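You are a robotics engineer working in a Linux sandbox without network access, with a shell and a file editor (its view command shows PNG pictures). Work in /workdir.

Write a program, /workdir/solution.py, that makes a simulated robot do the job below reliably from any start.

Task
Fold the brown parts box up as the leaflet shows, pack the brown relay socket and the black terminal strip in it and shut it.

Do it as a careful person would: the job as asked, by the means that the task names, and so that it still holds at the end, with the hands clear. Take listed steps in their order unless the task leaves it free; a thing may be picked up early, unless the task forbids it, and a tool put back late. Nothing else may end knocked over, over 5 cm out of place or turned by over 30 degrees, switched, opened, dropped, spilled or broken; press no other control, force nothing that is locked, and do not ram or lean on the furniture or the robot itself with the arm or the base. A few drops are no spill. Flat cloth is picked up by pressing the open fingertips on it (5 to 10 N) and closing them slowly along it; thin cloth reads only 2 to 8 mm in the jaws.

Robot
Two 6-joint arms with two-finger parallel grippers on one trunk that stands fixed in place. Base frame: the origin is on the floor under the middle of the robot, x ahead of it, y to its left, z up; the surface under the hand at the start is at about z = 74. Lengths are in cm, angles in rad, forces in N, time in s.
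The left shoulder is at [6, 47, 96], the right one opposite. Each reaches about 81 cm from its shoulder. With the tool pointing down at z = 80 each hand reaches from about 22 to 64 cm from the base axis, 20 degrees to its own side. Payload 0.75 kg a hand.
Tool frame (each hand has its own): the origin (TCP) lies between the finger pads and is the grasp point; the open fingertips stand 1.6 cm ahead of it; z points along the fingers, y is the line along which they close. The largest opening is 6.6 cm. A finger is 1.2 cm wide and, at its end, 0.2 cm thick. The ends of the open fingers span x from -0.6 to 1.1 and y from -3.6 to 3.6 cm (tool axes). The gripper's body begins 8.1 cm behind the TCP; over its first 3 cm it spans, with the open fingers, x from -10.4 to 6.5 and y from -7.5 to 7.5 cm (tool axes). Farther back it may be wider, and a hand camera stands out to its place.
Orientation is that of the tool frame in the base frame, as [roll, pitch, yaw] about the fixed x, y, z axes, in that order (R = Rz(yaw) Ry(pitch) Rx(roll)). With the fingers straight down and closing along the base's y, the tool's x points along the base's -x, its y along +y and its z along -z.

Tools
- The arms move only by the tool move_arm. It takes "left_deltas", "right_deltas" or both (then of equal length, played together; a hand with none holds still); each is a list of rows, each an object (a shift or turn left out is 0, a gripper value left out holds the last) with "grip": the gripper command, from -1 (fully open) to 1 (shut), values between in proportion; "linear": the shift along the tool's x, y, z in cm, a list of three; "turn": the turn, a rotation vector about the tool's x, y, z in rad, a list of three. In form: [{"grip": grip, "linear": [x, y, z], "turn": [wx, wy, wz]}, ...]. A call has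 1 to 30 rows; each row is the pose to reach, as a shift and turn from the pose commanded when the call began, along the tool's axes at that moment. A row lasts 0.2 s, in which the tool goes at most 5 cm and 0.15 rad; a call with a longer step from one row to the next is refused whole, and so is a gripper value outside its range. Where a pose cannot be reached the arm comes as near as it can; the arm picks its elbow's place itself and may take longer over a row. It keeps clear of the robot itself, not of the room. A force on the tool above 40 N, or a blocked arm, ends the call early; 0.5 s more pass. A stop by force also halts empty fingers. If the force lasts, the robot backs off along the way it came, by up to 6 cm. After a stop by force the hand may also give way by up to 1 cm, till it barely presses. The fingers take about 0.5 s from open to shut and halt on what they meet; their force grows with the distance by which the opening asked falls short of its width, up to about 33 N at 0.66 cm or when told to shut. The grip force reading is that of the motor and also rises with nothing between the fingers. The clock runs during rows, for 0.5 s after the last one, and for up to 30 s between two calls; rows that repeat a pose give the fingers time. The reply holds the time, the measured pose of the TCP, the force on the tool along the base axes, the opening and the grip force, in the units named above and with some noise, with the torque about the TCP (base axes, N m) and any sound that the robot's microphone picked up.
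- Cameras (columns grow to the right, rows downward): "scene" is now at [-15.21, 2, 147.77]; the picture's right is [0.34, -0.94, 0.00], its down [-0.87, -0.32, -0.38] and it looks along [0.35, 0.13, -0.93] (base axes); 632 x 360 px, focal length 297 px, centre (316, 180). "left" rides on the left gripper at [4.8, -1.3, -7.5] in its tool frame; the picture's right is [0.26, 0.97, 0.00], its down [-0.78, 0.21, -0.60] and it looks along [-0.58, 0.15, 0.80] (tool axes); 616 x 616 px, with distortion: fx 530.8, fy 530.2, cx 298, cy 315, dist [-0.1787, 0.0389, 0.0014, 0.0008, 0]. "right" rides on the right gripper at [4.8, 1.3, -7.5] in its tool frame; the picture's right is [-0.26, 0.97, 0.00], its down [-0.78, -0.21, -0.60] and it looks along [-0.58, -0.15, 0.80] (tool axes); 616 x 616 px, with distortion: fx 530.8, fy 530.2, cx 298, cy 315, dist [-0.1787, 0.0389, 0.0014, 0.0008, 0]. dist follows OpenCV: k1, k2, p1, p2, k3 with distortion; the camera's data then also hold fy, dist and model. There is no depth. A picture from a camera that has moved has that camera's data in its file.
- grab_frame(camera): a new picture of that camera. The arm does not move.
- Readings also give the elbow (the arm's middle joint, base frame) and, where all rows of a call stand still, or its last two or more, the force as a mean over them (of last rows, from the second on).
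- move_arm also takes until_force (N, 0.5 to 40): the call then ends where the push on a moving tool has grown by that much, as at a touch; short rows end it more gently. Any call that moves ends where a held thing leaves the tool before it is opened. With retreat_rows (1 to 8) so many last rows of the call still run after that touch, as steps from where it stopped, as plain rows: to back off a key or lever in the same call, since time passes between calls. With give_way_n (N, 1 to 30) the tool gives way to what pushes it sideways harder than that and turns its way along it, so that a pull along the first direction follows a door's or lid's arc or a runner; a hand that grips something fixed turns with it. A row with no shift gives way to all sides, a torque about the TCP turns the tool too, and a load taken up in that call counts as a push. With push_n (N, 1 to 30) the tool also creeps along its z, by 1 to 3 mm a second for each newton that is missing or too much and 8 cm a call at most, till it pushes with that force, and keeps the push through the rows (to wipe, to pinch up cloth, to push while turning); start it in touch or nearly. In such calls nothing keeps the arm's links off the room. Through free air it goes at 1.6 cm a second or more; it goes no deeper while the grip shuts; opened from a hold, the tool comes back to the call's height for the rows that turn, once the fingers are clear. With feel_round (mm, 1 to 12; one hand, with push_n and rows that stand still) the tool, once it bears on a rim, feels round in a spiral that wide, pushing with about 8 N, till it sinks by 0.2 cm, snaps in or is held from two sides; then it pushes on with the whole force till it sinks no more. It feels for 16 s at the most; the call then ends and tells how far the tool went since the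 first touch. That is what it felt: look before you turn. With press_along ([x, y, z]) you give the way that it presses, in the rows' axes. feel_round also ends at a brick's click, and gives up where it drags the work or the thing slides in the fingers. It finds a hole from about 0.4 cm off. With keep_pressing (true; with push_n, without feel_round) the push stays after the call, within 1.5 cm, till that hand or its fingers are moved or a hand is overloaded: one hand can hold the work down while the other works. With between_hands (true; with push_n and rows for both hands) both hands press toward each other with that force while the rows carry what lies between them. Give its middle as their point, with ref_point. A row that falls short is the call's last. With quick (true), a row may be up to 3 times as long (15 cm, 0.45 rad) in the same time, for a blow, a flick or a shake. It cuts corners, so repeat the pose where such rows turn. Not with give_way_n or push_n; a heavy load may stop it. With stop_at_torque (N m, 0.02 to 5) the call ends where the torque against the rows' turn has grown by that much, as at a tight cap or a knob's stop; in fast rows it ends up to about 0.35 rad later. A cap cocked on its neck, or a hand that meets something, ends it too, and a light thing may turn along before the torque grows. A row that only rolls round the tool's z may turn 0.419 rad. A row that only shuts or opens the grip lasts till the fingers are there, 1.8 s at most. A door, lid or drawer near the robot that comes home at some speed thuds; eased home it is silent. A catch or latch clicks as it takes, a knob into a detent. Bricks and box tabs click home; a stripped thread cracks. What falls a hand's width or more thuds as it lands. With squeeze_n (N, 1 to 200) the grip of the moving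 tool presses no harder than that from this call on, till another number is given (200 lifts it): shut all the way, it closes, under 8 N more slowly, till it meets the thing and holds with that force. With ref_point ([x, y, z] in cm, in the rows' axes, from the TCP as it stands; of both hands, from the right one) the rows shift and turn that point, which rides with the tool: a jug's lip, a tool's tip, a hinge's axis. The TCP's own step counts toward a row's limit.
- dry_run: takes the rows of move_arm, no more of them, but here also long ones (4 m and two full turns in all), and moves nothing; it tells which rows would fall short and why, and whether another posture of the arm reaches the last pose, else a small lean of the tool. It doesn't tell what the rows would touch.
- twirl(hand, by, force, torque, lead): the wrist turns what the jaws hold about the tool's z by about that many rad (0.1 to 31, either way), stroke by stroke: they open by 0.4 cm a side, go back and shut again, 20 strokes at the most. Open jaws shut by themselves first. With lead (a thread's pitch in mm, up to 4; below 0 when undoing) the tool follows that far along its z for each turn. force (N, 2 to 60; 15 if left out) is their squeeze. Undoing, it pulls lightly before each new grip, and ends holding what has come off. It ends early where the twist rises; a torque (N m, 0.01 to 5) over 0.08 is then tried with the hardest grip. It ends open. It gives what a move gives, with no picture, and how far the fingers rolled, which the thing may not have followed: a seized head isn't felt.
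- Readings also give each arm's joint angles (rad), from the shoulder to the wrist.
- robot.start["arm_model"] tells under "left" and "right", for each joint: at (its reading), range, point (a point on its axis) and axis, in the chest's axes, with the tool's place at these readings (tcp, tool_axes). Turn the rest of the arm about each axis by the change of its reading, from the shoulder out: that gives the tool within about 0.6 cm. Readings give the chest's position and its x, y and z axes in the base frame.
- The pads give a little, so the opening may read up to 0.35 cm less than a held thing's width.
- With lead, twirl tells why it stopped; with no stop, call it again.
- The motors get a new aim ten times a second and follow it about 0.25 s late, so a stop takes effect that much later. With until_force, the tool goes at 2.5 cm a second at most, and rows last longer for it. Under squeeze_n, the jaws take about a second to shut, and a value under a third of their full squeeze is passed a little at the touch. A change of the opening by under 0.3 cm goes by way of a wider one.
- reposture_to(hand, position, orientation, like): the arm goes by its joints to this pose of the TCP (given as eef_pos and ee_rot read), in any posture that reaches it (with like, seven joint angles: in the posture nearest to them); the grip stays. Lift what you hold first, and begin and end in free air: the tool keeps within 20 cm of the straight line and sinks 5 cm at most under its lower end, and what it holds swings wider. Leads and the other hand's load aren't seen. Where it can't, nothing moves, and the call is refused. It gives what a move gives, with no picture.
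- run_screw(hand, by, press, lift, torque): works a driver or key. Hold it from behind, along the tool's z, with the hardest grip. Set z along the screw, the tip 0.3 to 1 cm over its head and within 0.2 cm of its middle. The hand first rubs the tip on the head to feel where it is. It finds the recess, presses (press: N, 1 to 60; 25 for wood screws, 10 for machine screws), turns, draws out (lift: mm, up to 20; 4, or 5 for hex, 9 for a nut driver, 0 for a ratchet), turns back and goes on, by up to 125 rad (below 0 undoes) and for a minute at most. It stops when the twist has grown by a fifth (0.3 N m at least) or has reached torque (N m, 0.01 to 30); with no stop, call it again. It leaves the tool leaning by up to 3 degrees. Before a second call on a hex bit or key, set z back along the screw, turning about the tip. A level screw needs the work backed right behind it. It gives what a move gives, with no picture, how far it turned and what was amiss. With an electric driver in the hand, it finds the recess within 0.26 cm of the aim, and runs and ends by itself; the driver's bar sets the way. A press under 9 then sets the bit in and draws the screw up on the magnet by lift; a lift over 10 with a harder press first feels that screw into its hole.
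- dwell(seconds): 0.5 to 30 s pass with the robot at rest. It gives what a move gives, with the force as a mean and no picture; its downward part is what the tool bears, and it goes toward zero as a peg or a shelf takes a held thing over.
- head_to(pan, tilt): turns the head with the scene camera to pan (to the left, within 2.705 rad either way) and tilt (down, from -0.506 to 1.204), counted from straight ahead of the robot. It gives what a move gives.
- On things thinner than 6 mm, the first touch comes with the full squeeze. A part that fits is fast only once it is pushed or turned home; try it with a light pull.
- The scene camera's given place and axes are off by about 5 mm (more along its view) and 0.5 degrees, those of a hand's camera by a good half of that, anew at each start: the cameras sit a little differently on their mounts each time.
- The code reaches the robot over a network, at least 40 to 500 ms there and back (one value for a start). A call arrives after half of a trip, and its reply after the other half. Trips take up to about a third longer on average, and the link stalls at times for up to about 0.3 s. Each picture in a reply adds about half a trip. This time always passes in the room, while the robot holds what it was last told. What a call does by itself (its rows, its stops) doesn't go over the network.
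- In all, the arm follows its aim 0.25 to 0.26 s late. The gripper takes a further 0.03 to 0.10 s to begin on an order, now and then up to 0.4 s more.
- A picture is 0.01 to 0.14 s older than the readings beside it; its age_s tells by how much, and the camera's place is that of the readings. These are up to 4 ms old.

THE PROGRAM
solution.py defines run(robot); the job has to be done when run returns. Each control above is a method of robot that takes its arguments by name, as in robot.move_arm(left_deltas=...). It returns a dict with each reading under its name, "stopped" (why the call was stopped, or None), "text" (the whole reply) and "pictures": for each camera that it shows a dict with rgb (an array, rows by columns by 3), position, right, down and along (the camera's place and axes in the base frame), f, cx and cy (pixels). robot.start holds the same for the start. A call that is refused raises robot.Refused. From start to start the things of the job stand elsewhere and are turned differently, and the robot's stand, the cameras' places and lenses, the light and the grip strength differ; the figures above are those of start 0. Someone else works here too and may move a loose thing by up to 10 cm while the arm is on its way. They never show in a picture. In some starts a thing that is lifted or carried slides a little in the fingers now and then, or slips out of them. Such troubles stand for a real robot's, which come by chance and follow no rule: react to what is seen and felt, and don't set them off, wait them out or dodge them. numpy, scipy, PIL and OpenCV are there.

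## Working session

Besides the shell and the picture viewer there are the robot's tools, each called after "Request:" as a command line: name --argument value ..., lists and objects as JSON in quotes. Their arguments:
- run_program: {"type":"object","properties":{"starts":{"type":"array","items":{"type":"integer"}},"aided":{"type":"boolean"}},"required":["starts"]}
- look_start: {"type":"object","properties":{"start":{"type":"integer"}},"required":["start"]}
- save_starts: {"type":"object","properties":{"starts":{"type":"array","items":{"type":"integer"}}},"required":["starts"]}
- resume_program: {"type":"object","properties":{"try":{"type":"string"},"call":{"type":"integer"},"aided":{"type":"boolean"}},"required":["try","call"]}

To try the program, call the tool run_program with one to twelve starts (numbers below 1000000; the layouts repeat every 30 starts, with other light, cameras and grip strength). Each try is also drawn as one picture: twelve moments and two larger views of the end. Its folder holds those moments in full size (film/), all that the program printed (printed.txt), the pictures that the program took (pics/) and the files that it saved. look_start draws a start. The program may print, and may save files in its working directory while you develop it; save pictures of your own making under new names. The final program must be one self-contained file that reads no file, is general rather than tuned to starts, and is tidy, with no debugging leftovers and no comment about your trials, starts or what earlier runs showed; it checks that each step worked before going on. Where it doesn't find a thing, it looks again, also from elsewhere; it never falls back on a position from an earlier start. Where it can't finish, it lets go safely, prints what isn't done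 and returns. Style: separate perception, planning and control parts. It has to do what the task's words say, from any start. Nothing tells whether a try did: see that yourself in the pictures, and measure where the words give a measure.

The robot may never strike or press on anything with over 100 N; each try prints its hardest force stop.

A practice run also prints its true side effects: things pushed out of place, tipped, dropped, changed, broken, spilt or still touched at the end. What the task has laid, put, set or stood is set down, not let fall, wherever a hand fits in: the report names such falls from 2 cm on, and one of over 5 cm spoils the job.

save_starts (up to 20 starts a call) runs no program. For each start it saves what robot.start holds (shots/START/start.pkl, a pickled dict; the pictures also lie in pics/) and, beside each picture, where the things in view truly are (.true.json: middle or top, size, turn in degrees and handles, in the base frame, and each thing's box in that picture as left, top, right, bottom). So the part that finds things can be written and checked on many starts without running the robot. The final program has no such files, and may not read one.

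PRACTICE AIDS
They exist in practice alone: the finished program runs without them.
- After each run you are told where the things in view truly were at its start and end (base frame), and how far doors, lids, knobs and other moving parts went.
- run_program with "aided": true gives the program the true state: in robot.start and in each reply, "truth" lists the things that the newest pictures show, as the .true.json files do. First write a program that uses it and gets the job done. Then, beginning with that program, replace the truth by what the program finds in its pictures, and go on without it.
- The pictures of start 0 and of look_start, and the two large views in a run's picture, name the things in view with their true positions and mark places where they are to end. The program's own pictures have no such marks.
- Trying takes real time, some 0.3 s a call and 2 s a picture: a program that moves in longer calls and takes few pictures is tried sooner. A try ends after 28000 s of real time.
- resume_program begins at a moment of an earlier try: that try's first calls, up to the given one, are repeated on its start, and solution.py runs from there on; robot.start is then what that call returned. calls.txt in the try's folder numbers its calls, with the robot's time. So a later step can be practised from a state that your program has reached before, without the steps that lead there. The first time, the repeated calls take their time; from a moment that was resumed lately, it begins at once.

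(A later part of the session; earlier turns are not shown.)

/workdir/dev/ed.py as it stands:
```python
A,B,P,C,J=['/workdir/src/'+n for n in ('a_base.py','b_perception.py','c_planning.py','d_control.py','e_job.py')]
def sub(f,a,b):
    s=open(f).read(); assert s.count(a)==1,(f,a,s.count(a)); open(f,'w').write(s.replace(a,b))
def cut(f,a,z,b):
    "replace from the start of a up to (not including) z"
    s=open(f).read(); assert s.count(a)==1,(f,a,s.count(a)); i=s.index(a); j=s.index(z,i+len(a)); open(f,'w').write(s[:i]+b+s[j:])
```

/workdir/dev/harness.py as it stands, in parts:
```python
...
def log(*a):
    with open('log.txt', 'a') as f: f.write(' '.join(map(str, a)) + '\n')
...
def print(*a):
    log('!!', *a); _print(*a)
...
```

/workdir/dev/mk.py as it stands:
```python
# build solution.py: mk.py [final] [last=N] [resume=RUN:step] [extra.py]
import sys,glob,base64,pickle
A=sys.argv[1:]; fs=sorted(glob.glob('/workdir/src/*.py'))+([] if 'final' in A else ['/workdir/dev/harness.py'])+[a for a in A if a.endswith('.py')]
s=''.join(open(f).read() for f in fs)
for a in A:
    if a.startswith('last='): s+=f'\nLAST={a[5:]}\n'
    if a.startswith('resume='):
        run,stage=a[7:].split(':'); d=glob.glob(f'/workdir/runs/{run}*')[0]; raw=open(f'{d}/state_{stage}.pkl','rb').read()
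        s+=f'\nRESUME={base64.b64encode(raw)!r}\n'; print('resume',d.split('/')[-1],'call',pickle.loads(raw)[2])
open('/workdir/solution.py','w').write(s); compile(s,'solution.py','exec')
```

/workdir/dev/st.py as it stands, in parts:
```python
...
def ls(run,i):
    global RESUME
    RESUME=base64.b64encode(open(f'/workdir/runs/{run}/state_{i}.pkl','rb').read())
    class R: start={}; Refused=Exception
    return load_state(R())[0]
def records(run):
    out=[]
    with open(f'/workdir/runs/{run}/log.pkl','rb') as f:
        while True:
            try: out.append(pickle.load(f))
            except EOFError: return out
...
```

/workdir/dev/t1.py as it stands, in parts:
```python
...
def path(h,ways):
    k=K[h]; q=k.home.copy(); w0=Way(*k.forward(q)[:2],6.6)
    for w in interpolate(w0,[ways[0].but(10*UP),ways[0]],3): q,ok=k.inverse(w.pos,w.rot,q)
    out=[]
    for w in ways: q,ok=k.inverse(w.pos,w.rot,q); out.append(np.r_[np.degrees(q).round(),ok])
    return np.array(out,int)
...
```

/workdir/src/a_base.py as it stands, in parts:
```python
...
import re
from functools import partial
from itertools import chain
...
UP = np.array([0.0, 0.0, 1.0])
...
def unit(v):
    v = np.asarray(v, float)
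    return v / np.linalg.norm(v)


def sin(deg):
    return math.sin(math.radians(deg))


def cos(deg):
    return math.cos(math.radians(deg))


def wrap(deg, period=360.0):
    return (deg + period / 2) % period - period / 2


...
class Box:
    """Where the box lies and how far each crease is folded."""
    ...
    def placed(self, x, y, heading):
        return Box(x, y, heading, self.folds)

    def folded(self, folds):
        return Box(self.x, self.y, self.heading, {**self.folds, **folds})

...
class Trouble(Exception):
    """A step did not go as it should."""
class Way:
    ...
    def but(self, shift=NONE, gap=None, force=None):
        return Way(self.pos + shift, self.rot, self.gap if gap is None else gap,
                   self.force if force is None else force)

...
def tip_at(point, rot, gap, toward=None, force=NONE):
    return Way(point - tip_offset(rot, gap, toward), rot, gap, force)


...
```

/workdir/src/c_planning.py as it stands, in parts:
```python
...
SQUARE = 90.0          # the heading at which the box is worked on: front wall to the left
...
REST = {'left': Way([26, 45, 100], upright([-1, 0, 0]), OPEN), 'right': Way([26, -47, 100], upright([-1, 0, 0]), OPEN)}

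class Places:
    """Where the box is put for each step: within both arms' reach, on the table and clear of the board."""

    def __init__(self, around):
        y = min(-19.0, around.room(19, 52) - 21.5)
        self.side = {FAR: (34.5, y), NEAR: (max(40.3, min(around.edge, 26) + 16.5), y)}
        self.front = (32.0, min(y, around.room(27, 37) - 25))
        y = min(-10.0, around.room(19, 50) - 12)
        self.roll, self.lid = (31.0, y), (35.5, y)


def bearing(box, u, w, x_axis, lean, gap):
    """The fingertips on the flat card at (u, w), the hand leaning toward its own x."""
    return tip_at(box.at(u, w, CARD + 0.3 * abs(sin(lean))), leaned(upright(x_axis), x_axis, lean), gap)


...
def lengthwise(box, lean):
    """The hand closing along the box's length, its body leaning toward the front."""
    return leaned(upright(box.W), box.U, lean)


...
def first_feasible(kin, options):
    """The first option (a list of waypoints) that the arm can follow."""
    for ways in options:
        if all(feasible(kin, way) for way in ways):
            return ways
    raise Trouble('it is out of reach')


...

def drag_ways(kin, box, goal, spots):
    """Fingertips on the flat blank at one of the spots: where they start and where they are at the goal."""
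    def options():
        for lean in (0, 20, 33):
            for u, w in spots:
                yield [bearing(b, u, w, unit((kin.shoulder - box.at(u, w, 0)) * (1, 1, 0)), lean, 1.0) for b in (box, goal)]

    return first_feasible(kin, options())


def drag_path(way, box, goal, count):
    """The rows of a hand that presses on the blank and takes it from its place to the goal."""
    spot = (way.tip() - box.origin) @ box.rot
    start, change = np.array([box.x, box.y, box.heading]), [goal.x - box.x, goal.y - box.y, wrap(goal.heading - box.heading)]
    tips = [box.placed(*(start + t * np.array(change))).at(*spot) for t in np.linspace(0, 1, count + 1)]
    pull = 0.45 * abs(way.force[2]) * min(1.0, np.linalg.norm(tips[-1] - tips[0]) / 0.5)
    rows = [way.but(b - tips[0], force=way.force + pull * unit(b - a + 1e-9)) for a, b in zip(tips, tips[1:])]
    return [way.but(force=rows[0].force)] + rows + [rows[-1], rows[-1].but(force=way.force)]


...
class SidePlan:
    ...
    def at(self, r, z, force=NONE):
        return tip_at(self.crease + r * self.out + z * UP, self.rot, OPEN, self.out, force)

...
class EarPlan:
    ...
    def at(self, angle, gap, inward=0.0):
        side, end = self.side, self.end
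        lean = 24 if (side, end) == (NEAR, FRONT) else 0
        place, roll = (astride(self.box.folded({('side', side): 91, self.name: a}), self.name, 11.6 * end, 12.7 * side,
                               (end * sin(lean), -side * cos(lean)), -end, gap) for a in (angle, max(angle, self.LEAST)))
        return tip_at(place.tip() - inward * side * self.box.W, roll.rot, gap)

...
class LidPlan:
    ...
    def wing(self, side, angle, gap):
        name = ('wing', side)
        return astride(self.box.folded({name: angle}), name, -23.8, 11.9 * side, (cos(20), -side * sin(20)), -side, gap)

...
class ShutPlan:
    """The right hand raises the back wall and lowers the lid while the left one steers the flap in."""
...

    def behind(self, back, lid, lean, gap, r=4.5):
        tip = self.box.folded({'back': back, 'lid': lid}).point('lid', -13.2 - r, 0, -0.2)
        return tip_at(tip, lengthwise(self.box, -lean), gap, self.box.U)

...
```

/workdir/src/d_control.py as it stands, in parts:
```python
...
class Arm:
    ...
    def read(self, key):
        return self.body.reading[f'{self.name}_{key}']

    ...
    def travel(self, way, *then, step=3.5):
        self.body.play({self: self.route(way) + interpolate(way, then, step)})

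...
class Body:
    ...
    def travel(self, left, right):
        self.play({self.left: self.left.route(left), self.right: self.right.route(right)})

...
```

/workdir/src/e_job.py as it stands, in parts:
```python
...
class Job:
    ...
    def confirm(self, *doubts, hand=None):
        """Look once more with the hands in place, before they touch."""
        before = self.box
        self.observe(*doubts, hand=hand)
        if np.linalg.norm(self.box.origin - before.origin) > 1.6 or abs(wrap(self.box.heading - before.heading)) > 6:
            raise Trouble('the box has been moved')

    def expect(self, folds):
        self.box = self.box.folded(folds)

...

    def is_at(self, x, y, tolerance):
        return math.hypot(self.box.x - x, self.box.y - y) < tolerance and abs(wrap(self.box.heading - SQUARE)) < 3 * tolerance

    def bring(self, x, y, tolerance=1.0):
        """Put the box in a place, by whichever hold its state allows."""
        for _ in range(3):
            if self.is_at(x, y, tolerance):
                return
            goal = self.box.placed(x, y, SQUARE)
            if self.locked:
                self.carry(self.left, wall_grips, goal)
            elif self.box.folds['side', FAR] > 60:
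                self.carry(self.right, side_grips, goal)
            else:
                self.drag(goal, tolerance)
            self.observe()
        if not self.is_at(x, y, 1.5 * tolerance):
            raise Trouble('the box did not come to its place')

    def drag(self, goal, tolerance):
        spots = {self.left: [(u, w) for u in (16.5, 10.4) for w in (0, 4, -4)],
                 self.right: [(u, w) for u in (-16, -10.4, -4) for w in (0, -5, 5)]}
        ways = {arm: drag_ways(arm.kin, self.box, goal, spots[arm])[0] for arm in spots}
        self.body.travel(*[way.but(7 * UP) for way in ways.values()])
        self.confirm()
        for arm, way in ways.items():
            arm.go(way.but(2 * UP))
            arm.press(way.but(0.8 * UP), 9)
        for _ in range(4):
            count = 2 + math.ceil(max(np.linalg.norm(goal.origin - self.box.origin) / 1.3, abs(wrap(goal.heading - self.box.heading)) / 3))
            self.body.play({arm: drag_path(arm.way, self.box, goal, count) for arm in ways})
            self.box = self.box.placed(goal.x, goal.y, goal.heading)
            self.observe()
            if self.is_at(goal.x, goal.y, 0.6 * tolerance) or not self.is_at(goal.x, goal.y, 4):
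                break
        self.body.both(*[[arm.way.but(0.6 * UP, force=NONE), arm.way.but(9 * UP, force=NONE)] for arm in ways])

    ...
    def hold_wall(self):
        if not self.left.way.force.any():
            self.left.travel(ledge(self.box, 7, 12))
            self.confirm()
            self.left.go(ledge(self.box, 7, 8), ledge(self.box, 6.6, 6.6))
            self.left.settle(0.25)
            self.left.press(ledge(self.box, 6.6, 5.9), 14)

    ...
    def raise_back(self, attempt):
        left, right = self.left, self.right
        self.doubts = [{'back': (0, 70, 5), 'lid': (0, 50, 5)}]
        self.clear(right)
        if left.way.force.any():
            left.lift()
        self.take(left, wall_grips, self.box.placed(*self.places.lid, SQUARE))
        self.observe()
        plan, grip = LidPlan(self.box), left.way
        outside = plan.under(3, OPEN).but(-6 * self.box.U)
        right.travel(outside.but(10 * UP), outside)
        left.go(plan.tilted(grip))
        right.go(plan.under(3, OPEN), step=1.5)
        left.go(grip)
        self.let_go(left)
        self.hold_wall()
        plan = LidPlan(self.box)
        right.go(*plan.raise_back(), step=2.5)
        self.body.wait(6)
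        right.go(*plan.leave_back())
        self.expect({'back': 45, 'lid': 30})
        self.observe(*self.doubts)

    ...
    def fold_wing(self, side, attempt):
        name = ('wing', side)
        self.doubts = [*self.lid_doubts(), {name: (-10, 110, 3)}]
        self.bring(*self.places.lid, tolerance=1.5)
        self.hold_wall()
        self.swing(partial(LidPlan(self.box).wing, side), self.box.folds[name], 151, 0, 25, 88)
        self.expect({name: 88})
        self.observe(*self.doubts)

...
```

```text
truly, parts that move: brown parts box back wall turns from 90 (shut) to 0 (open) degrees: -0 at the start, -0.2 to 90.5 on the way, 87.8 at the end; brown parts box left side turns from 90 (shut) to 0 (open) degrees: -0 at the start, -0 to 159 on the way, 91.2 at the end; brown parts box left back ear turns from 90 (shut) to 0 (open) degrees: 0 at the start, -64.7 to 153.4 on the way, 89.5 at the end; brown parts box front wall turns from 90 (shut) to 0 (open) degrees: -0 at the start, -1.3 to 90.7 on the way, 89.5 at the end; brown parts box lid turns from 90 (shut) to 0 (open) degrees: 0 at the start, -0.5 to 94.9 on the way, 94.8 at the end; brown parts box left front ear turns from 90 (shut) to 0 (open) degrees: -0 at the start, -72.1 to 156.4 on the way, 89.6 at the end; brown parts box left lid wing turns from 90 (shut) to 0 (open) degrees: 0 at the start, -0.1 to 148.7 on the way, 88.6 at the end; brown parts box wall top turns from 90 (shut) to 0 (open) degrees: -0 at the start, -0.1 to 97.4 on the way, 92.2 at the end
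raising a side: it has sprung flat again
DONE

start 23: the program ran to its end; ended at 756 s after 392 calls; force stops 0; side effects: none; picture: runs/056_start23/film.png
truly, at the start (base frame, cm): brown parts box middle [44.6, -9.8, 74.1], turned 147.0 degrees; brown relay socket middle [36.9, 18.2, 75.9], turned -174.0 degrees; brown parts box inside top [44.5, -9.9, 74.3], turned 147.0 degrees; black terminal strip middle [37.0, 28.7, 75.9], turned -99.0 degrees; order board middle [36.8, 23.7, 74.5], turned -179.0 degrees; brown parts box right front ear middle [40.1, 5.3, 74.1], turned to -0.0 degrees (shut 90.0, open 0.0); brown parts box right back ear middle [29.0, -12.0, 74.1], turned to 0.0 degrees (shut 90.0, open 0.0); brown parts box right side middle [34.6, -3.3, 74.1], turned to -0.0 degrees (shut 90.0, open 0.0); brown parts box right lid wing middle [24.3, -21.3, 74.1], turned to 0.0 degrees (shut 90.0, open 0.0); brown parts box back wall middle [38.9, -18.6, 74.1], turned to -0.0 degrees (shut 90.0, open 0.0); brown parts box inner wall middle [53.6, 4.1, 74.1], turned to -0.0 degrees (shut 90.0, open 0.0); brown parts box wall top middle [51.9, 1.5, 74.1], turned to -0.0 degrees (shut 90.0, open 0.0); brown parts box front wall middle [50.2, -1.0, 74.1], turned to -0.0 degrees (shut 90.0, open 0.0); brown parts box lid middle [33.5, -26.9, 74.1], turned to 0.0 degrees (shut 90.0, open 0.0); brown parts box left back ear middle [49.0, -24.9, 74.1], turned to 0.0 degrees (shut 90.0, open 0.0); brown parts box lid flap middle [28.4, -34.8, 74.1], turned to 0.0 degrees (shut 90.0, open 0.0)
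truly, at the end (base frame, cm): brown parts box middle [35.6, -9.0, 74.1], turned -179.0 degrees; black terminal strip middle [38.7, -8.4, 75.2], turned -82.0 degrees; order board middle [36.8, 23.7, 74.5], turned -179.0 degrees; brown parts box right back ear middle [29.5, -16.5, 76.9], turned to 89.5 degrees (shut 90.0, open 0.0); brown parts box back wall middle [35.8, -16.8, 76.9], turned to 87.8 degrees (shut 90.0, open 0.0); brown parts box left back ear middle [42.0, -16.2, 76.9], turned to 89.5 degrees (shut 90.0, open 0.0); brown parts box lid middle [35.6, -9.7, 79.3], turned to 94.8 degrees (shut 90.0, open 0.0); brown parts box right lid wing middle [26.8, -9.7, 77.2], turned to 88.2 degrees (shut 90.0, open 0.0); brown parts box right side middle [26.4, -9.2, 76.9], turned to 89.7 degrees (shut 90.0, open 0.0)
truly, parts that move: brown parts box right front ear turns from 90 (shut) to 0 (open) degrees: -0 at the start, -67.2 to 149.8 on the way, 89.6 at the end; brown parts box right back ear turns from 90 (shut) to 0 (open) degrees: 0 at the start, -59.6 to 151 on the way, 89.5 at the end; brown parts box right side turns from 90 (shut) to 0 (open) degrees: -0 at the start, -0 to 157.5 on the way, 89.7 at the end; brown parts box right lid wing turns from 90 (shut) to 0 (open) degrees: 0 at the start, 0 to 148.8 on the way, 88.2 at the end; brown parts box back wall turns from 90 (shut) to 0 (open) degrees: -0 at the start, -0.6 to 90.5 on the way, 87.8 at the end; brown parts box inner wall turns from 90 (shut) to 0 (open) degrees: -0 at the start, -0 to 109.8 on the way, 87.2 at the end; brown parts box wall top turns from 90 (shut) to 0 (open) degrees: -0 at the start, -0.4 to 97.2 on the way, 92.1 at the end; brown parts box front wall turns from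 90 (shut) to 0 (open) degrees: -0 at the start, -1.9 to 90.6 on the way, 89.5 at the end
packing a part: the part has been moved
DONE

start 25: the program ran to its end; ended at 912 s after 397 calls; force stops 0; side effects: none; picture: runs/056_start25/film.png
truly, at the start (base frame, cm): brown parts box middle [40.4, -15.7, 74.1], turned -154.0 degrees; brown relay socket middle [41.4, 28.2, 75.9], turned -75.0 degrees; brown parts box inside top [40.4, -15.9, 74.3], turned -154.0 degrees; black terminal strip middle [31.1, 26.7, 75.9], turned 0.0 degrees; order board middle [36.0, 27.3, 74.5], turned -80.0 degrees; brown parts box right side middle [29.7, -21.0, 74.1], turned to -0.0 degrees (shut 90.0, open 0.0); brown parts box right front ear middle [25.1, -11.8, 74.1], turned to -0.0 degrees (shut 90.0, open 0.0); brown parts box front wall middle [35.7, -6.4, 74.1], turned to -0.0 degrees (shut 90.0, open 0.0); brown parts box wall top middle [34.4, -3.6, 74.1], turned to -0.0 degrees (shut 90.0, open 0.0); brown parts box inner wall middle [33.0, -0.9, 74.1], turned to -0.0 degrees (shut 90.0, open 0.0); brown parts box right back ear middle [34.3, -30.2, 74.1], turned to 0.0 degrees (shut 90.0, open 0.0); brown parts box back wall middle [45.0, -25.1, 74.1], turned to -0.0 degrees (shut 90.0, open 0.0); brown parts box left front ear middle [46.5, -1.3, 74.1], turned to -0.0 degrees (shut 90.0, open 0.0); brown parts box left side middle [51.0, -10.4, 74.1], turned to -0.0 degrees (shut 90.0, open 0.0); brown parts box left back ear middle [55.6, -19.6, 74.1], turned to 0.0 degrees (shut 90.0, open 0.0); brown parts box right lid wing middle [39.9, -39.0, 74.1], turned to 0.0 degrees (shut 90.0, open 0.0)
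truly, at the end (base frame, cm): brown parts box middle [36.0, -8.9, 74.1], turned -175.0 degrees; brown relay socket middle [39.3, -8.4, 75.2], turned -173.0 degrees; brown parts box inside top [36.0, -9.1, 74.3], turned -175.0 degrees; black terminal strip middle [32.7, -9.1, 75.2], turned -85.0 degrees; brown parts box lid flap middle [37.2, -21.8, 93.9], turned to 52.1 degrees (shut 90.0, open 0.0); brown parts box right lid wing middle [28.3, -20.6, 85.9], turned to 87.9 degrees (shut 90.0, open 0.0); brown parts box lid middle [37.2, -21.8, 85.2], turned to 30.8 degrees (shut 90.0, open 0.0); order board middle [36.0, 27.3, 74.5], turned -80.0 degrees; brown parts box left lid wing middle [46.0, -19.0, 85.9], turned to 81.3 degrees (shut 90.0, open 0.0); brown parts box right back ear middle [30.5, -16.9, 76.9], turned to 87.0 degrees (shut 90.0, open 0.0); brown parts box back wall middle [36.9, -18.4, 76.2], turned to 47.0 degrees (shut 90.0, open 0.0); brown parts box left back ear middle [42.9, -15.8, 76.9], turned to 86.8 degrees (shut 90.0, open 0.0); brown parts box right side middle [26.9, -9.8, 76.9], turned to 90.0 degrees (shut 90.0, open 0.0)
truly, parts that move: brown parts box right side turns from 90 (shut) to 0 (open) degrees: -0 at the start, -0 to 158.7 on the way, 90 at the end; brown parts box right front ear turns from 90 (shut) to 0 (open) degrees: -0 at the start, -71.1 to 148 on the way, 89.6 at the end; brown parts box front wall turns from 90 (shut) to 0 (open) degrees: -0 at the start, -0.2 to 90.5 on the way, 89.5 at the end; brown parts box wall top turns from 90 (shut) to 0 (open) degrees: -0 at the start, -0.2 to 97.2 on the way, 94.4 at the end; brown parts box inner wall turns from 90 (shut) to 0 (open) degrees: -0 at the start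, -0 to 110.4 on the way, 84.8 at the end; brown parts box right back ear turns from 90 (shut) to 0 (open) degrees: 0 at the start, -63.5 to 152.8 on the way, 87 at the end; brown parts box back wall turns from 90 (shut) to 0 (open) degrees: -0 at the start, -1.5 to 90.8 on the way, 47 at the end; brown parts box left front ear turns from 90 (shut) to 0 (open) degrees: -0 at the start, -73.9 to 154.4 on the way, 89.6 at the end
shutting the lid: the wings do not go in
shutting the lid: the wings do not go in
shutting the lid: the wings do not go in
Not done from 14 shutting the lid

start 26: the program ran to its end; ended at 740 s after 362 calls; force stops 0; side effects: none; picture: runs/056_start26/film.png
truly, at the start (base frame, cm): brown parts box middle [44.0, -20.6, 74.1], turned 170.0 degrees; brown relay socket middle [57.8, 24.1, 75.9], turned 55.0 degrees; brown parts box inside top [44.0, -20.7, 74.3], turned 170.0 degrees; black terminal strip middle [65.7, 17.2, 75.9], turned 130.0 degrees; brown parts box right side middle [32.3, -18.5, 74.1], turned to -0.0 degrees (shut 90.0, open 0.0); brown parts box right front ear middle [34.1, -8.4, 74.1], turned to -0.0 degrees (shut 90.0, open 0.0); brown parts box front wall middle [45.8, -10.3, 74.1], turned to -0.0 degrees (shut 90.0, open 0.0); brown parts box right back ear middle [30.5, -28.6, 74.1], turned to 0.0 degrees (shut 90.0, open 0.0); brown parts box back wall middle [42.2, -30.8, 74.1], turned to -0.0 degrees (shut 90.0, open 0.0); folded blue t-shirt middle [50.1, 74.9, 76.9], turned -179.0 degrees; brown parts box wall top middle [46.4, -7.2, 74.1], turned to -0.0 degrees (shut 90.0, open 0.0); brown parts box inner wall middle [46.9, -4.2, 74.1], turned to -0.0 degrees (shut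 90.0, open 0.0); folded blue t-shirt middle [50.6, 74.3, 74.9], turned 179.0 degrees; brown parts box left side middle [55.8, -22.6, 74.1], turned to -0.0 degrees (shut 90.0, open 0.0); brown parts box left front ear middle [57.5, -12.5, 74.1], turned to -0.0 degrees (shut 90.0, open 0.0); brown parts box left back ear middle [54.0, -32.7, 74.1], turned to 0.0 degrees (shut 90.0, open 0.0)
truly, at the end (base frame, cm): black terminal strip middle [39.2, -9.2, 75.2], turned 88.0 degrees; brown parts box lid middle [35.8, -10.1, 79.3], turned to 94.5 degrees (shut 90.0, open 0.0); brown parts box right side middle [26.6, -9.5, 76.9], turned to 89.9 degrees (shut 90.0, open 0.0); folded blue t-shirt middle [50.1, 74.9, 76.9], turned -179.0 degrees
truly, parts that move: brown parts box right side turns from 90 (shut) to 0 (open) degrees: -0 at the start, -0 to 157.4 on the way, 89.9 at the end; brown parts box right front ear turns from 90 (shut) to 0 (open) degrees: -0 at the start, -67 to 148.1 on the way, 89.6 at the end; brown parts box front wall turns from 90 (shut) to 0 (open) degrees: -0 at the start, -0.2 to 90.5 on the way, 89.5 at the end; brown parts box right back ear turns from 90 (shut) to 0 (open) degrees: 0 at the start, -61.6 to 153.5 on the way, 89.5 at the end; brown parts box back wall turns from 90 (shut) to 0 (open) degrees: -0 at the start, -0.5 to 90.5 on the way, 88.1 at the end; brown parts box wall top turns from 90 (shut) to 0 (open) degrees: -0 at the start, -0.1 to 97.3 on the way, 93.3 at the end; brown parts box inner wall turns from 90 (shut) to 0 (open) degrees: -0 at the start, -0 to 109.8 on the way, 86 at the end; brown parts box left side turns from 90 (shut) to 0 (open) degrees: -0 at the start, -0 to 159.1 on the way, 89.7 at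 the end
DONE

start 27: the program ran to its end; ended at 819 s after 424 calls; force stops 0; side effects: none; picture: runs/056_start27/film.png
truly, at the start (base frame, cm): brown parts box middle [38.6, -10.6, 74.1], turned -180.0 degrees; brown relay socket middle [45.4, 19.1, 75.9], turned 100.0 degrees; brown parts box inside top [38.6, -10.8, 74.3], turned -180.0 degrees; black terminal strip middle [55.9, 19.8, 75.9], turned 175.0 degrees; brown parts box right side middle [26.6, -10.7, 74.1], turned to -0.0 degrees (shut 90.0, open 0.0); brown parts box front wall middle [38.5, -0.2, 74.1], turned to -0.0 degrees (shut 90.0, open 0.0); brown parts box back wall middle [38.6, -21.0, 74.1], turned to -0.0 degrees (shut 90.0, open 0.0); brown parts box right front ear middle [26.6, -0.5, 74.1], turned to -0.0 degrees (shut 90.0, open 0.0); brown parts box right back ear middle [26.7, -21.0, 74.1], turned to 0.0 degrees (shut 90.0, open 0.0); brown parts box wall top middle [38.5, 2.9, 74.1], turned to -0.0 degrees (shut 90.0, open 0.0); brown parts box left side middle [50.5, -10.5, 74.1], turned to -0.0 degrees (shut 90.0, open 0.0); brown parts box inner wall middle [38.4, 5.9, 74.1], turned to -0.0 degrees (shut 90.0, open 0.0); brown parts box left front ear middle [50.4, -0.3, 74.1], turned to -0.0 degrees (shut 90.0, open 0.0); brown parts box left back ear middle [50.5, -20.8, 74.1], turned to 0.0 degrees (shut 90.0, open 0.0); brown parts box lid middle [38.7, -30.9, 74.1], turned to 0.0 degrees (shut 90.0, open 0.0); brown parts box right lid wing middle [27.9, -31.4, 74.1], turned to 0.0 degrees (shut 90.0, open 0.0)
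truly, at the end (base frame, cm): brown parts box middle [36.0, -8.8, 74.1], turned -174.0 degrees; brown relay socket middle [32.7, -9.1, 75.2], turned 6.0 degrees; brown parts box inside top [36.0, -9.0, 74.3], turned -174.0 degrees; black terminal strip middle [39.4, -8.4, 75.2], turned 98.0 degrees; brown parts box lid flap middle [37.3, -21.8, 93.9], turned to 51.0 degrees (shut 90.0, open 0.0); brown parts box right lid wing middle [28.4, -20.6, 85.9], turned to 88.7 degrees (shut 90.0, open 0.0); brown parts box lid middle [37.3, -21.7, 85.1], turned to 31.2 degrees (shut 90.0, open 0.0); brown parts box left lid wing middle [45.9, -18.9, 85.9], turned to 84.6 degrees (shut 90.0, open 0.0); brown parts box right back ear middle [30.5, -16.9, 76.9], turned to 86.8 degrees (shut 90.0, open 0.0); brown parts box back wall middle [36.9, -18.3, 76.2], turned to 46.5 degrees (shut 90.0, open 0.0); brown parts box left back ear middle [42.9, -15.6, 76.8], turned to 88.2 degrees (shut 90.0, open 0.0); order board middle [50.9, 19.5, 74.5], turned 95.0 degrees; brown parts box right side middle [26.9, -9.7, 76.9], turned to 89.9 degrees (shut 90.0, open 0.0)
truly, parts that move: brown parts box right side turns from 90 (shut) to 0 (open) degrees: -0 at the start, -0 to 157.4 on the way, 89.9 at the end; brown parts box front wall turns from 90 (shut) to 0 (open) degrees: -0 at the start, -1.6 to 90.6 on the way, 89.5 at the end; brown parts box back wall turns from 90 (shut) to 0 (open) degrees: -0 at the start, -1.6 to 90.6 on the way, 46.5 at the end; brown parts box right front ear turns from 90 (shut) to 0 (open) degrees: -0 at the start, -67.1 to 148.4 on the way, 89.6 at the end; brown parts box right back ear turns from 90 (shut) to 0 (open) degrees: 0 at the start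, -62.1 to 152.5 on the way, 86.8 at the end; brown parts box wall top turns from 90 (shut) to 0 (open) degrees: -0 at the start, -0.1 to 97.6 on the way, 94.8 at the end; brown parts box left side turns from 90 (shut) to 0 (open) degrees: -0 at the start, -0 to 158.4 on the way, 91 at the end; brown parts box inner wall turns from 90 (shut) to 0 (open) degrees: -0 at the start, -0 to 109.9 on the way, 84.4 at the end
shutting the lid: the wings do not go in
shutting the lid: the wings do not go in
shutting the lid: the wings do not go in
Not done from 14 shutting the lid

start 28: the program ran to its end; ended at 821 s after 373 calls; force stops 0; side effects: none; picture: runs/056_start28/film.png
truly, at the start (base frame, cm): brown parts box middle [34.8, -8.0, 74.1], turned -175.0 degrees; brown relay socket middle [46.1, 22.7, 75.9], turned 80.0 degrees; brown parts box inside top [34.8, -8.2, 74.3], turned -175.0 degrees; black terminal strip middle [56.0, 19.7, 75.9], turned 155.0 degrees; brown parts box back wall middle [35.7, -18.4, 74.1], turned to -0.0 degrees (shut 90.0, open 0.0); brown parts box left back ear middle [47.6, -17.1, 74.1], turned to 0.0 degrees (shut 90.0, open 0.0); brown parts box left side middle [46.6, -6.9, 74.1], turned to -0.0 degrees (shut 90.0, open 0.0); brown parts box inner wall middle [33.2, 8.5, 74.1], turned to -0.0 degrees (shut 90.0, open 0.0); brown parts box wall top middle [33.5, 5.4, 74.1], turned to -0.0 degrees (shut 90.0, open 0.0); order board middle [51.4, 21.3, 74.5], turned 75.0 degrees; brown parts box lid middle [36.7, -28.2, 74.1], turned to 0.0 degrees (shut 90.0, open 0.0); brown parts box front wall middle [33.8, 2.4, 74.1], turned to -0.0 degrees (shut 90.0, open 0.0); brown parts box left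 lid wing middle [47.5, -27.5, 74.1], turned to 0.0 degrees (shut 90.0, open 0.0); brown parts box left front ear middle [45.6, 3.3, 74.1], turned to -0.0 degrees (shut 90.0, open 0.0); brown parts box right back ear middle [23.9, -19.3, 74.1], turned to 0.0 degrees (shut 90.0, open 0.0); brown parts box right side middle [22.9, -9.1, 74.1], turned to -0.0 degrees (shut 90.0, open 0.0)
truly, at the end (base frame, cm): black terminal strip middle [38.8, -9.5, 75.2], turned 88.0 degrees; brown parts box lid middle [35.3, -10.6, 79.3], turned to 94.8 degrees (shut 90.0, open 0.0); order board middle [51.4, 21.3, 74.5], turned 75.0 degrees; brown parts box right side middle [26.1, -9.6, 76.9], turned to 89.8 degrees (shut 90.0, open 0.0)
truly, parts that move: brown parts box back wall turns from 90 (shut) to 0 (open) degrees: -0 at the start, -1.6 to 90.5 on the way, 87.8 at the end; brown parts box left back ear turns from 90 (shut) to 0 (open) degrees: 0 at the start, -65.4 to 150.5 on the way, 89.5 at the end; brown parts box left side turns from 90 (shut) to 0 (open) degrees: -0 at the start, -0 to 158.5 on the way, 89.8 at the end; brown parts box inner wall turns from 90 (shut) to 0 (open) degrees: -0 at the start, -0 to 109.6 on the way, 85.4 at the end; brown parts box wall top turns from 90 (shut) to 0 (open) degrees: -0 at the start, -0.1 to 97.1 on the way, 93.9 at the end; brown parts box lid turns from 90 (shut) to 0 (open) degrees: 0 at the start, -0.4 to 94.8 on the way, 94.8 at the end; brown parts box front wall turns from 90 (shut) to 0 (open) degrees: -0 at the start, -0.7 to 90.5 on the way, 89.5 at the end; brown parts box left lid wing turns from 90 (shut) to 0 (open) degrees: 0 at the start, -0.3 to 147.9 on the way, 88.2 at the end
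raising a side: it has sprung flat again
DONE
```

```bash
cd /workdir && for s in 0 25 27; do echo S$s; sed -n '/== 14/,$p' runs/056_start$s/log.txt | cut -c1-150 | head -7; done; echo; for d in runs/055_* runs/056_*; do echo -n "${d:5} "; sed -n '/== 14/,$p' $d/log.txt | grep probe | head -8 | grep " r " | awk '{printf "%s ", $0; if (NR==3) exit}' | grep -o "([^)]*) ba[0-9]* li[0-9]*" | tr '\n' ' '; sed -n '/== 14/,$p' $d/log.txt | grep "^#" | head -1 | cut -d' ' -f4-6; done
```

```text
S0
== 14 shutting the lid call 307 t692
#308 t692 shut (35.4+0.03,-9.6-0.14,88-1.2) ba31-0 li30-1 fl53+11
#310 t697 confirm<hold_wall (35.4+0.03,-9.6-0.09,88-1.2) fl53+11
   probe#314 r e[ 0.   0.  -0.1] F[-1.4, -0.7, 2.0] (35.4,-9.6,88,t0) ba31 li30 fl52 wN89 wF88 sN90 sF91 eNb88 eFb88
   probe#316 r e[ 0.1 -0.1 -0.1] F[-0.9, -4.0, -1.0] (35.4,-9.6,88,t0) ba88 li37 fl52 wN89 wF88 sN90 sF91 eNb90 eFb90
   probe#318 r e[ 1.4 -1.1  0.9] F[-5.2, -15.2, 13.2] (36.4,-8.9,94,t0) ba90 li39 fl52 wN89 wF88 sN90 sF91 eNb90 eFb90
!! shutting the lid: the wings do not go in
S25
== 14 shutting the lid call 321 t762
#322 t762 shut (35.8+0.03,-9.7-0.11,90-1.2) ba30+3 li29-6 fl53+15
#324 t767 confirm<hold_wall (35.8+0.01,-9.7-0.07,90-1.2) fl53+15
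   probe#328 r e[-0.3 -0.1 -0.1] F[-2.1, -0.5, 2.0] (35.8,-9.7,90,t0) ba30 li29 fl53 wN88 wF87 sN90 sF91 eNb86 eFb87
   probe#330 r e[ 0.  -0.1  0. ] F[-2.1, -3.6, 4.2] (35.8,-9.7,90,t0) ba86 li34 fl53 wN88 wF87 sN90 sF91 eNb89 eFb89
   probe#332 r e[ 1.  -0.9  1. ] F[-4.5, -15.6, 12.8] (36.5,-9.1,94,t0) ba90 li40 fl53 wN88 wF87 sN90 sF91 eNb90 eFb90
!! shutting the lid: the wings do not go in
S27
== 14 shutting the lid call 343 t688
#344 t688 shut (35.6+0.00,-9.8+0.05,88-0.1) ba30+1 li30-2 fl52+13
#346 t692 confirm<hold_wall (35.6-0.01,-9.8+0.03,88+0.0) fl52+13
   probe#350 r e[-0.2 -0.1 -0.2] F[-1.5, 0.1, 2.2] (35.6,-9.8,88,t0) ba30 li30 fl52 wN89 wF88 sN90 sF91 eNb85 eFb88
   probe#352 r e[ 0.  -0.1 -0. ] F[-1.1, -3.7, -2.2] (35.6,-9.8,88,t0) ba86 li36 fl52 wN89 wF88 sN90 sF91 eNb89 eFb90
   probe#354 r e[ 1.3 -0.9  0.9] F[-5.0, -15.1, 12.7] (36.4,-9.1,94,t0) ba90 li40 fl52 wN89 wF88 sN90 sF91 eNb90 eFb90
!! shutting the lid: the wings do not go in

055_start1 (35.5,-9.2,90,t0) ba29 li30 (35.6,-9.2,90,t0) ba85 li36 (35.6,-9.2,90,t0) ba90 li60 (35.5+0.02,-9.2-0.50,90-1.7) ba29+2 li30-5
055_start10 (35.9,-9.6,90,t0) ba28 li29 (35.9,-9.6,90,t0) ba82 li34 (35.9,-9.6,90,t0) ba90 li58 (35.9-0.23,-9.6-0.07,90-1.1) ba28+7 li29-11
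055_start11 (35.9,-9.5,88,t0) ba30 li30 (35.9,-9.5,88,t0) ba87 li36 (35.9,-9.5,88,t0) ba90 li60 (35.9-0.15,-9.5-0.28,88-1.1) ba30+1 li30-2
055_start12 (35.7,-9.7,90,t0) ba33 li30 (35.7,-9.7,90,t0) ba89 li35 (35.7,-9.7,90,t0) ba90 li58 (35.7+0.36,-9.7+0.31,90+0.5) ba33+0 li30-1
055_start14 (35.9,-9.6,90,t0) ba29 li30 (35.9,-9.6,90,t0) ba84 li34 (35.9,-9.6,90,t0) ba90 li59 (35.9-0.05,-9.7-0.03,90-0.4) ba28+6 li29-9
055_start15 (34.6,-9.9,89,t0) ba29 li30 (34.6,-9.9,89,t0) ba87 li34 (34.6,-9.9,89,t0) ba90 li58 (34.6+0.80,-9.9+0.03,89-1.1) ba28+4 li30-7
055_start16 (35.1,-9.7,90,t0) ba26 li29 (35.1,-9.7,90,t0) ba81 li36 (35.1,-9.7,90,t0) ba90 li58 (35.1+0.70,-9.7-0.15,90-1.3) ba25+6 li29-10
055_start21 (35.3,-9.8,88,t0) ba30 li29 (35.3,-9.8,88,t0) ba86 li35 (35.3,-9.8,88,t0) ba90 li60 (35.3+0.33,-9.8+0.16,88-0.2) ba30+2 li29-4
055_start3 (35.0,-9.5,89,t0) ba30 li30 (35.0,-9.5,89,t0) ba87 li35 (35.0,-9.5,89,t0) ba90 li60 (35.0+0.23,-9.5-0.32,89-0.9) ba29+2 li30-4
055_start5 (35.3,-10.0,90,t0) ba31 li30 (35.3,-9.9,90,t0) ba90 li35 (35.3,-9.9,90,t0) ba90 li59 (35.3+0.30,-10.0+0.12,90-0.9) ba30+1 li30-3
055_start7 (36.5,-9.6,87,t0) ba31 li29 (36.5,-9.6,87,t0) ba86 li35 (36.5,-9.6,87,t0) ba90 li60 (36.5-0.25,-9.6+0.02,87+0.6) ba30+2 li29-3
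055_start8 (34.9,-9.8,89,t0) ba28 li28 (34.9,-9.8,89,t0) ba80 li37 (34.9,-9.8,89,t0) ba90 li57 (34.9+0.61,-9.8+0.07,89-0.2) ba28+4 li28-7
056_start0 (35.4,-9.6,88,t0) ba31 li30 (35.4,-9.6,88,t0) ba88 li37 (36.4,-8.9,94,t0) ba90 li39 (35.4+0.03,-9.6-0.14,88-1.2) ba31-0 li30-1
056_start13 (35.1,-9.1,90,t0) ba29 li29 (35.1,-9.1,90,t0) ba84 li36 (35.1,-9.1,90,t0) ba90 li59 (35.2+0.32,-9.2-0.16,90-0.4) ba29+2 li29-4
056_start18 056_start19 (35.7,-9.4,89,t0) ba32 li30 (35.7,-9.4,89,t0) ba87 li36 (35.7,-9.4,89,t0) ba90 li61 (35.7-0.52,-9.4-0.51,89-1.4) ba30+3 li30-4
056_start2 (34.9,-9.7,88,t0) ba30 li30 (34.8,-9.7,88,t0) ba86 li36 (34.8,-9.7,88,t0) ba90 li60 (34.9+0.32,-9.8+0.10,88-0.3) ba29+3 li30-6
056_start20 (35.7,-9.9,90,t0) ba29 li30 (35.7,-9.9,90,t0) ba85 li36 (35.7,-9.9,90,t0) ba90 li61 (35.7-0.00,-9.9-0.18,90-1.6) ba29+3 li30-6
056_start22 (35.7,-9.6,89,t0) ba32 li29 (35.7,-9.6,89,t0) ba86 li36 (35.7,-9.6,89,t0) ba90 li58 (35.7-0.21,-9.6-0.04,89-0.2) ba32-0 li30-1
056_start23 (35.5,-9.6,91,t0) ba32 li29 (35.5,-9.6,91,t0) ba85 li33 (35.5,-9.6,91,t0) ba90 li58 (35.5+0.05,-9.6-0.19,91-1.4) ba31+4 li29-6
056_start25 (35.8,-9.7,90,t0) ba30 li29 (35.8,-9.7,90,t0) ba86 li34 (36.5,-9.1,94,t0) ba90 li40 (35.8+0.03,-9.7-0.11,90-1.2) ba30+3 li29-6
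056_start26 (36.2,-9.6,90,t0) ba31 li30 (36.2,-9.6,90,t0) ba85 li35 (36.2,-9.6,90,t0) ba90 li59 (36.2-0.27,-9.6-0.05,90-0.2) ba31+3 li30-5
056_start27 (35.6,-9.8,88,t0) ba30 li30 (35.6,-9.8,88,t0) ba86 li36 (36.4,-9.1,94,t0) ba90 li40 (35.6+0.00,-9.8+0.05,88-0.1) ba30+1 li30-2
056_start28 (35.4,-9.7,89,t0) ba29 li30 (35.4,-9.7,89,t0) ba84 li36 (35.4,-9.7,89,t0) ba90 li58 (35.4+0.10,-9.7-0.13,89-0.6) ba28+3 li30-4
```

```bash
cd /workdir && python3 - <<'E'
import sys; sys.path.insert(0,'/workdir/dev')
from st import *
rows=[]
for d in sorted(glob.glob('runs/05[2456]_start*')):
    run=os.path.basename(d); R=[r for r in records(run) if r['kind']=='look' and 'shut' in r['where']]
    if not R: continue
    f=R[0]['true'][3]; txt=open(d+'/log.txt').read(); bad='Not done' in txt or 'wings do not' in txt
    c=[9.0-5.53*sin(f['side',s]-90)-8.75-2.7*sin(90-f['wing',s]) for s in (1,-1)]
    rows.append((min(c),f"{run:12} sN{f['side',1]:.1f} wN{f['wing',1]:.1f} c{c[0]:.2f}  sF{f['side',-1]:.1f} wF{f['wing',-1]:.1f} c{c[1]:.2f} {'JAM' if bad else ''}"))
print('\n'.join(r for _,r in sorted(rows)))
E
```

```text
056_start25  sN90.0 wN88.0 c0.16  sF90.7 wF86.6 c0.02 JAM
052_start9   sN89.9 wN87.5 c0.14  sF91.1 wF87.6 c0.03 JAM
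052_start17  sN90.0 wN87.3 c0.12  sF90.3 wF86.3 c0.05 
056_start0   sN90.1 wN88.6 c0.17  sF91.1 wF88.0 c0.05 JAM
056_start27  sN89.9 wN88.8 c0.20  sF91.2 wF88.5 c0.06 JAM
054_start4   sN90.3 wN88.8 c0.16  sF90.9 wF88.0 c0.07 
056_start22  sN89.9 wN89.1 c0.22  sF91.3 wF89.0 c0.08 
055_start11  sN89.8 wN89.2 c0.23  sF91.1 wF88.6 c0.08 
056_start2   sN89.8 wN89.5 c0.25  sF90.7 wF88.0 c0.09 
055_start15  sN90.2 wN88.8 c0.17  sF90.8 wF88.3 c0.09 
054_start9   sN90.1 wN89.3 c0.21  sF91.1 wF89.1 c0.10 
055_start3   sN90.2 wN87.5 c0.11  sF91.2 wF89.7 c0.12 
055_start5   sN89.9 wN86.9 c0.11  sF91.0 wF89.5 c0.13 
055_start10  sN89.9 wN89.6 c0.24  sF90.9 wF89.1 c0.12 
055_start7   sN90.0 wN88.2 c0.17  sF91.1 wF89.8 c0.13 
055_start1   sN89.8 wN88.8 c0.21  sF90.5 wF88.7 c0.14 
056_start26  sN89.9 wN87.5 c0.14  sF89.7 wF88.8 c0.22 
054_start29  sN89.8 wN89.0 c0.22  sF90.2 wF88.3 c0.15 
055_start14  sN89.8 wN87.7 c0.16  sF89.8 wF89.3 c0.24 
056_start19  sN89.9 wN89.0 c0.21  sF90.3 wF88.8 c0.16 
056_start20  sN90.1 wN88.6 c0.17  sF90.0 wF89.1 c0.21 
054_start6   sN89.7 wN88.1 c0.19  sF90.3 wF89.2 c0.18 
056_start28  sN89.6 wN88.9 c0.24  sF89.9 wF88.4 c0.18 
055_start8   sN89.7 wN88.2 c0.19  sF89.7 wF89.2 c0.24 
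056_start23  sN89.4 wN88.9 c0.26  sF89.4 wF87.7 c0.20 
052_start24  sN89.5 wN88.5 c0.23  sF89.6 wF88.3 c0.21 
055_start12  sN89.9 wN89.0 c0.21  sF90.0 wF89.2 c0.21 
055_start16  sN89.7 wN88.6 c0.21  sF89.7 wF89.5 c0.26 
056_start13  sN90.0 wN89.5 c0.23  sF89.9 wF89.1 c0.22 
055_start21  sN89.7 wN89.5 c0.26  sF89.6 wF89.1 c0.25 
```

```bash
cd /workdir && python3 - <<'E'
exec(open('/workdir/dev/ed.py').read())
sub(P,"name, -23.8, 11.9 * side, (cos(20), -side * sin(20)), -side, gap)","name, -24.0, 12.1 * side, (cos(28), -side * sin(28)), -side, gap)")
sub(J,"self.box.folds[name], 151, 0, 25, 88)\n        self.expect({name: 88})","self.box.folds[name], 157, 0, 25, 91)\n        self.expect({name: 91})")
sub(P,'''    def behind(self, back''','''    def ease_side(self, force):
        """From inside, the fingertips bend the far side outward so that its wing will pass."""
        box = self.box
        inside = tip_at(box.at(3, -6.3, 4.2), lengthwise(box, -8), 0)
        push = inside.but(-2 * box.W, force=-force * box.W)
        return [inside.but(18 * UP), inside, inside.but(-1.2 * box.W), *[push] * 4, inside, inside.but(18 * UP)]

    def behind(self, back''')
sub(J,'''        self.hold_wall()
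        plan, flap = ShutPlan(self.box), self.box.folds['flap']
''','''        self.hold_wall()
        right.travel(*ShutPlan(self.box).ease_side(3 + attempt))
        right.travel(REST['right'])
        self.confirm()
        plan, flap = ShutPlan(self.box), self.box.folds['flap']
''')
cut(P,"def drag_ways(","def drag_path(",'''def drag_ways(kins, box, goal):
    """A place as near to the goal as both hands can drag the flat blank, and where their fingertips start."""
    def options(hand, stop):
        for lean in (0, 20, 33):
            for u, w in DRAG_SPOTS[hand]:
                toward = unit((kins[hand].shoulder - box.at(u, w, 0)) * (1, 1, 0))
                yield [bearing(b, u, w, toward, lean, 1.0) for b in (box, stop)]

    for share in (1, 0.7, 0.4):
        stop = box.toward(goal, share)
        with suppress(Trouble):
            return stop, [first_feasible(kins[hand], options(hand, stop))[0] for hand in ('left', 'right')]
    raise Trouble('it is out of reach')


''')
sub(P,"""    start, change = np.array([box.x, box.y, box.heading]), [goal.x - box.x, goal.y - box.y, wrap(goal.heading - box.heading)]
    tips = [box.placed(*(start + t * np.array(change))).at(*spot) for t in np.linspace(0, 1, count + 1)]
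""","""    tips = [box.toward(goal, share).at(*spot) for share in np.linspace(0, 1, count + 1)]
""")
sub(P,"\n\n\nclass Places:","""
DRAG_SPOTS = {'left': [(u, w) for u in (16.5, 10.4) for w in (0, 4, -4)] + [(16.5, -7), (10.4, -7), (10.4, -11.5)],
              'right': [(u, w) for u in (-16, -10.4, -4) for w in (0, -5, 5)] + [(-10.4, -11.5)]}


class Places:""")
sub(A,"    def folded(self, folds):","""    def toward(self, goal, share):
        origin = self.origin + share * (goal.origin - self.origin)
        return self.placed(origin[0], origin[1], self.heading + share * wrap(goal.heading - self.heading))

    def folded(self, folds):""")
sub(A,"from functools import","from contextlib import suppress\nfrom functools import")
cut(J,"        spots = {self.left:","        self.body.travel(*[way.but(7 * UP)",'''        goal, ways = drag_ways({'left': self.left.kin, 'right': self.right.kin}, self.box, goal)
        ways = dict(zip((self.left, self.right), ways))
''')
sub(J,"""            if self.is_at(goal.x, goal.y, 0.6 * tolerance) or not self.is_at(goal.x, goal.y, 4):""","""            if self.is_at(goal, 0.6 * tolerance) or not self.is_at(goal, 4):""")
cut(J,"    def is_at(self, x, y","            if self.locked:",'''    def is_at(self, goal, tolerance):
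        return np.linalg.norm(self.box.origin - goal.origin) < tolerance and abs(wrap(self.box.heading - goal.heading)) < 3 * tolerance

    def bring(self, x, y, tolerance=1.0):
        """Put the box in a place, by whichever hold its state allows."""
        goal = self.box.placed(x, y, SQUARE)
        for _ in range(3):
            if self.is_at(goal, tolerance):
                return
''')
sub(J,"if not self.is_at(x, y, 1.5 * tolerance)","if not self.is_at(goal, 1.5 * tolerance)")
E
cat > tmp/q7.py <<'E'
import sys; sys.path.insert(0,'/workdir/dev')
from st import *
import time
job=ls('056_start0',1); kins={'left':job.left.kin,'right':job.right.kin}; t=time.time()
for x in (25,28.5,33,46):
  for y in (-26,-8,3):
    out=[]
    for h in (55,72,90,108,125):
        b=Box(x,y,h); g=Box(34.5,-19,90); n=0
        try:
            while np.linalg.norm(b.origin-g.origin)>0.1 and n<5: t0=time.time(); b,_=drag_ways(kins,b,g); n+=1
            out.append(f'{n}')
        except Trouble: out.append('X')
    print(x,y,*out,f'{time.time()-t:.0f}s'); t=time.time()
E
python3 tmp/q7.py; python3 dev/mk.py && (TOL=1.0 python3 dev/dry.py 18 | tail -22)
```

```text
25 -26 1 1 1 1 1 0s
25 -8 1 1 1 1 2 0s
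25 3 1 1 1 1 2 0s
28.5 -26 1 1 1 1 1 0s
28.5 -8 1 1 1 1 1 0s
28.5 3 1 1 1 1 1 0s
33 -26 1 1 1 1 1 0s
33 -8 1 1 1 1 1 0s
33 3 1 1 1 1 1 0s
46 -26 X 1 1 1 1 0s
46 -8 1 1 1 1 1 0s
46 3 1 1 1 1 1 0s
!! 99 turn_ears r~d405:cam=0.9 r~d405:rail=0.9
!! 100 turn_ears r~d405:rail=0.5
!! 152 swing<fold_wing r~fl:rail=0.0
!! 153 swing<fold_wing r~fl:rail=0.0
!! 156 swing<fold_wing r~fl:rail=0.0
!! 157 swing<fold_wing r~fl:rail=0.0
!! 194 shut r~li:brk=-0.1 r~li:d405=-0.1 r~li:rail=-0.1 r~li:stalk=-0.1
!! 195 shut r~fl:arm=-0.3 r~li:motor=-0.1 r~fl:motor=-0.1 r~li:rail=-0.1
!! DONE
dry end t 609.4 calls 205
```

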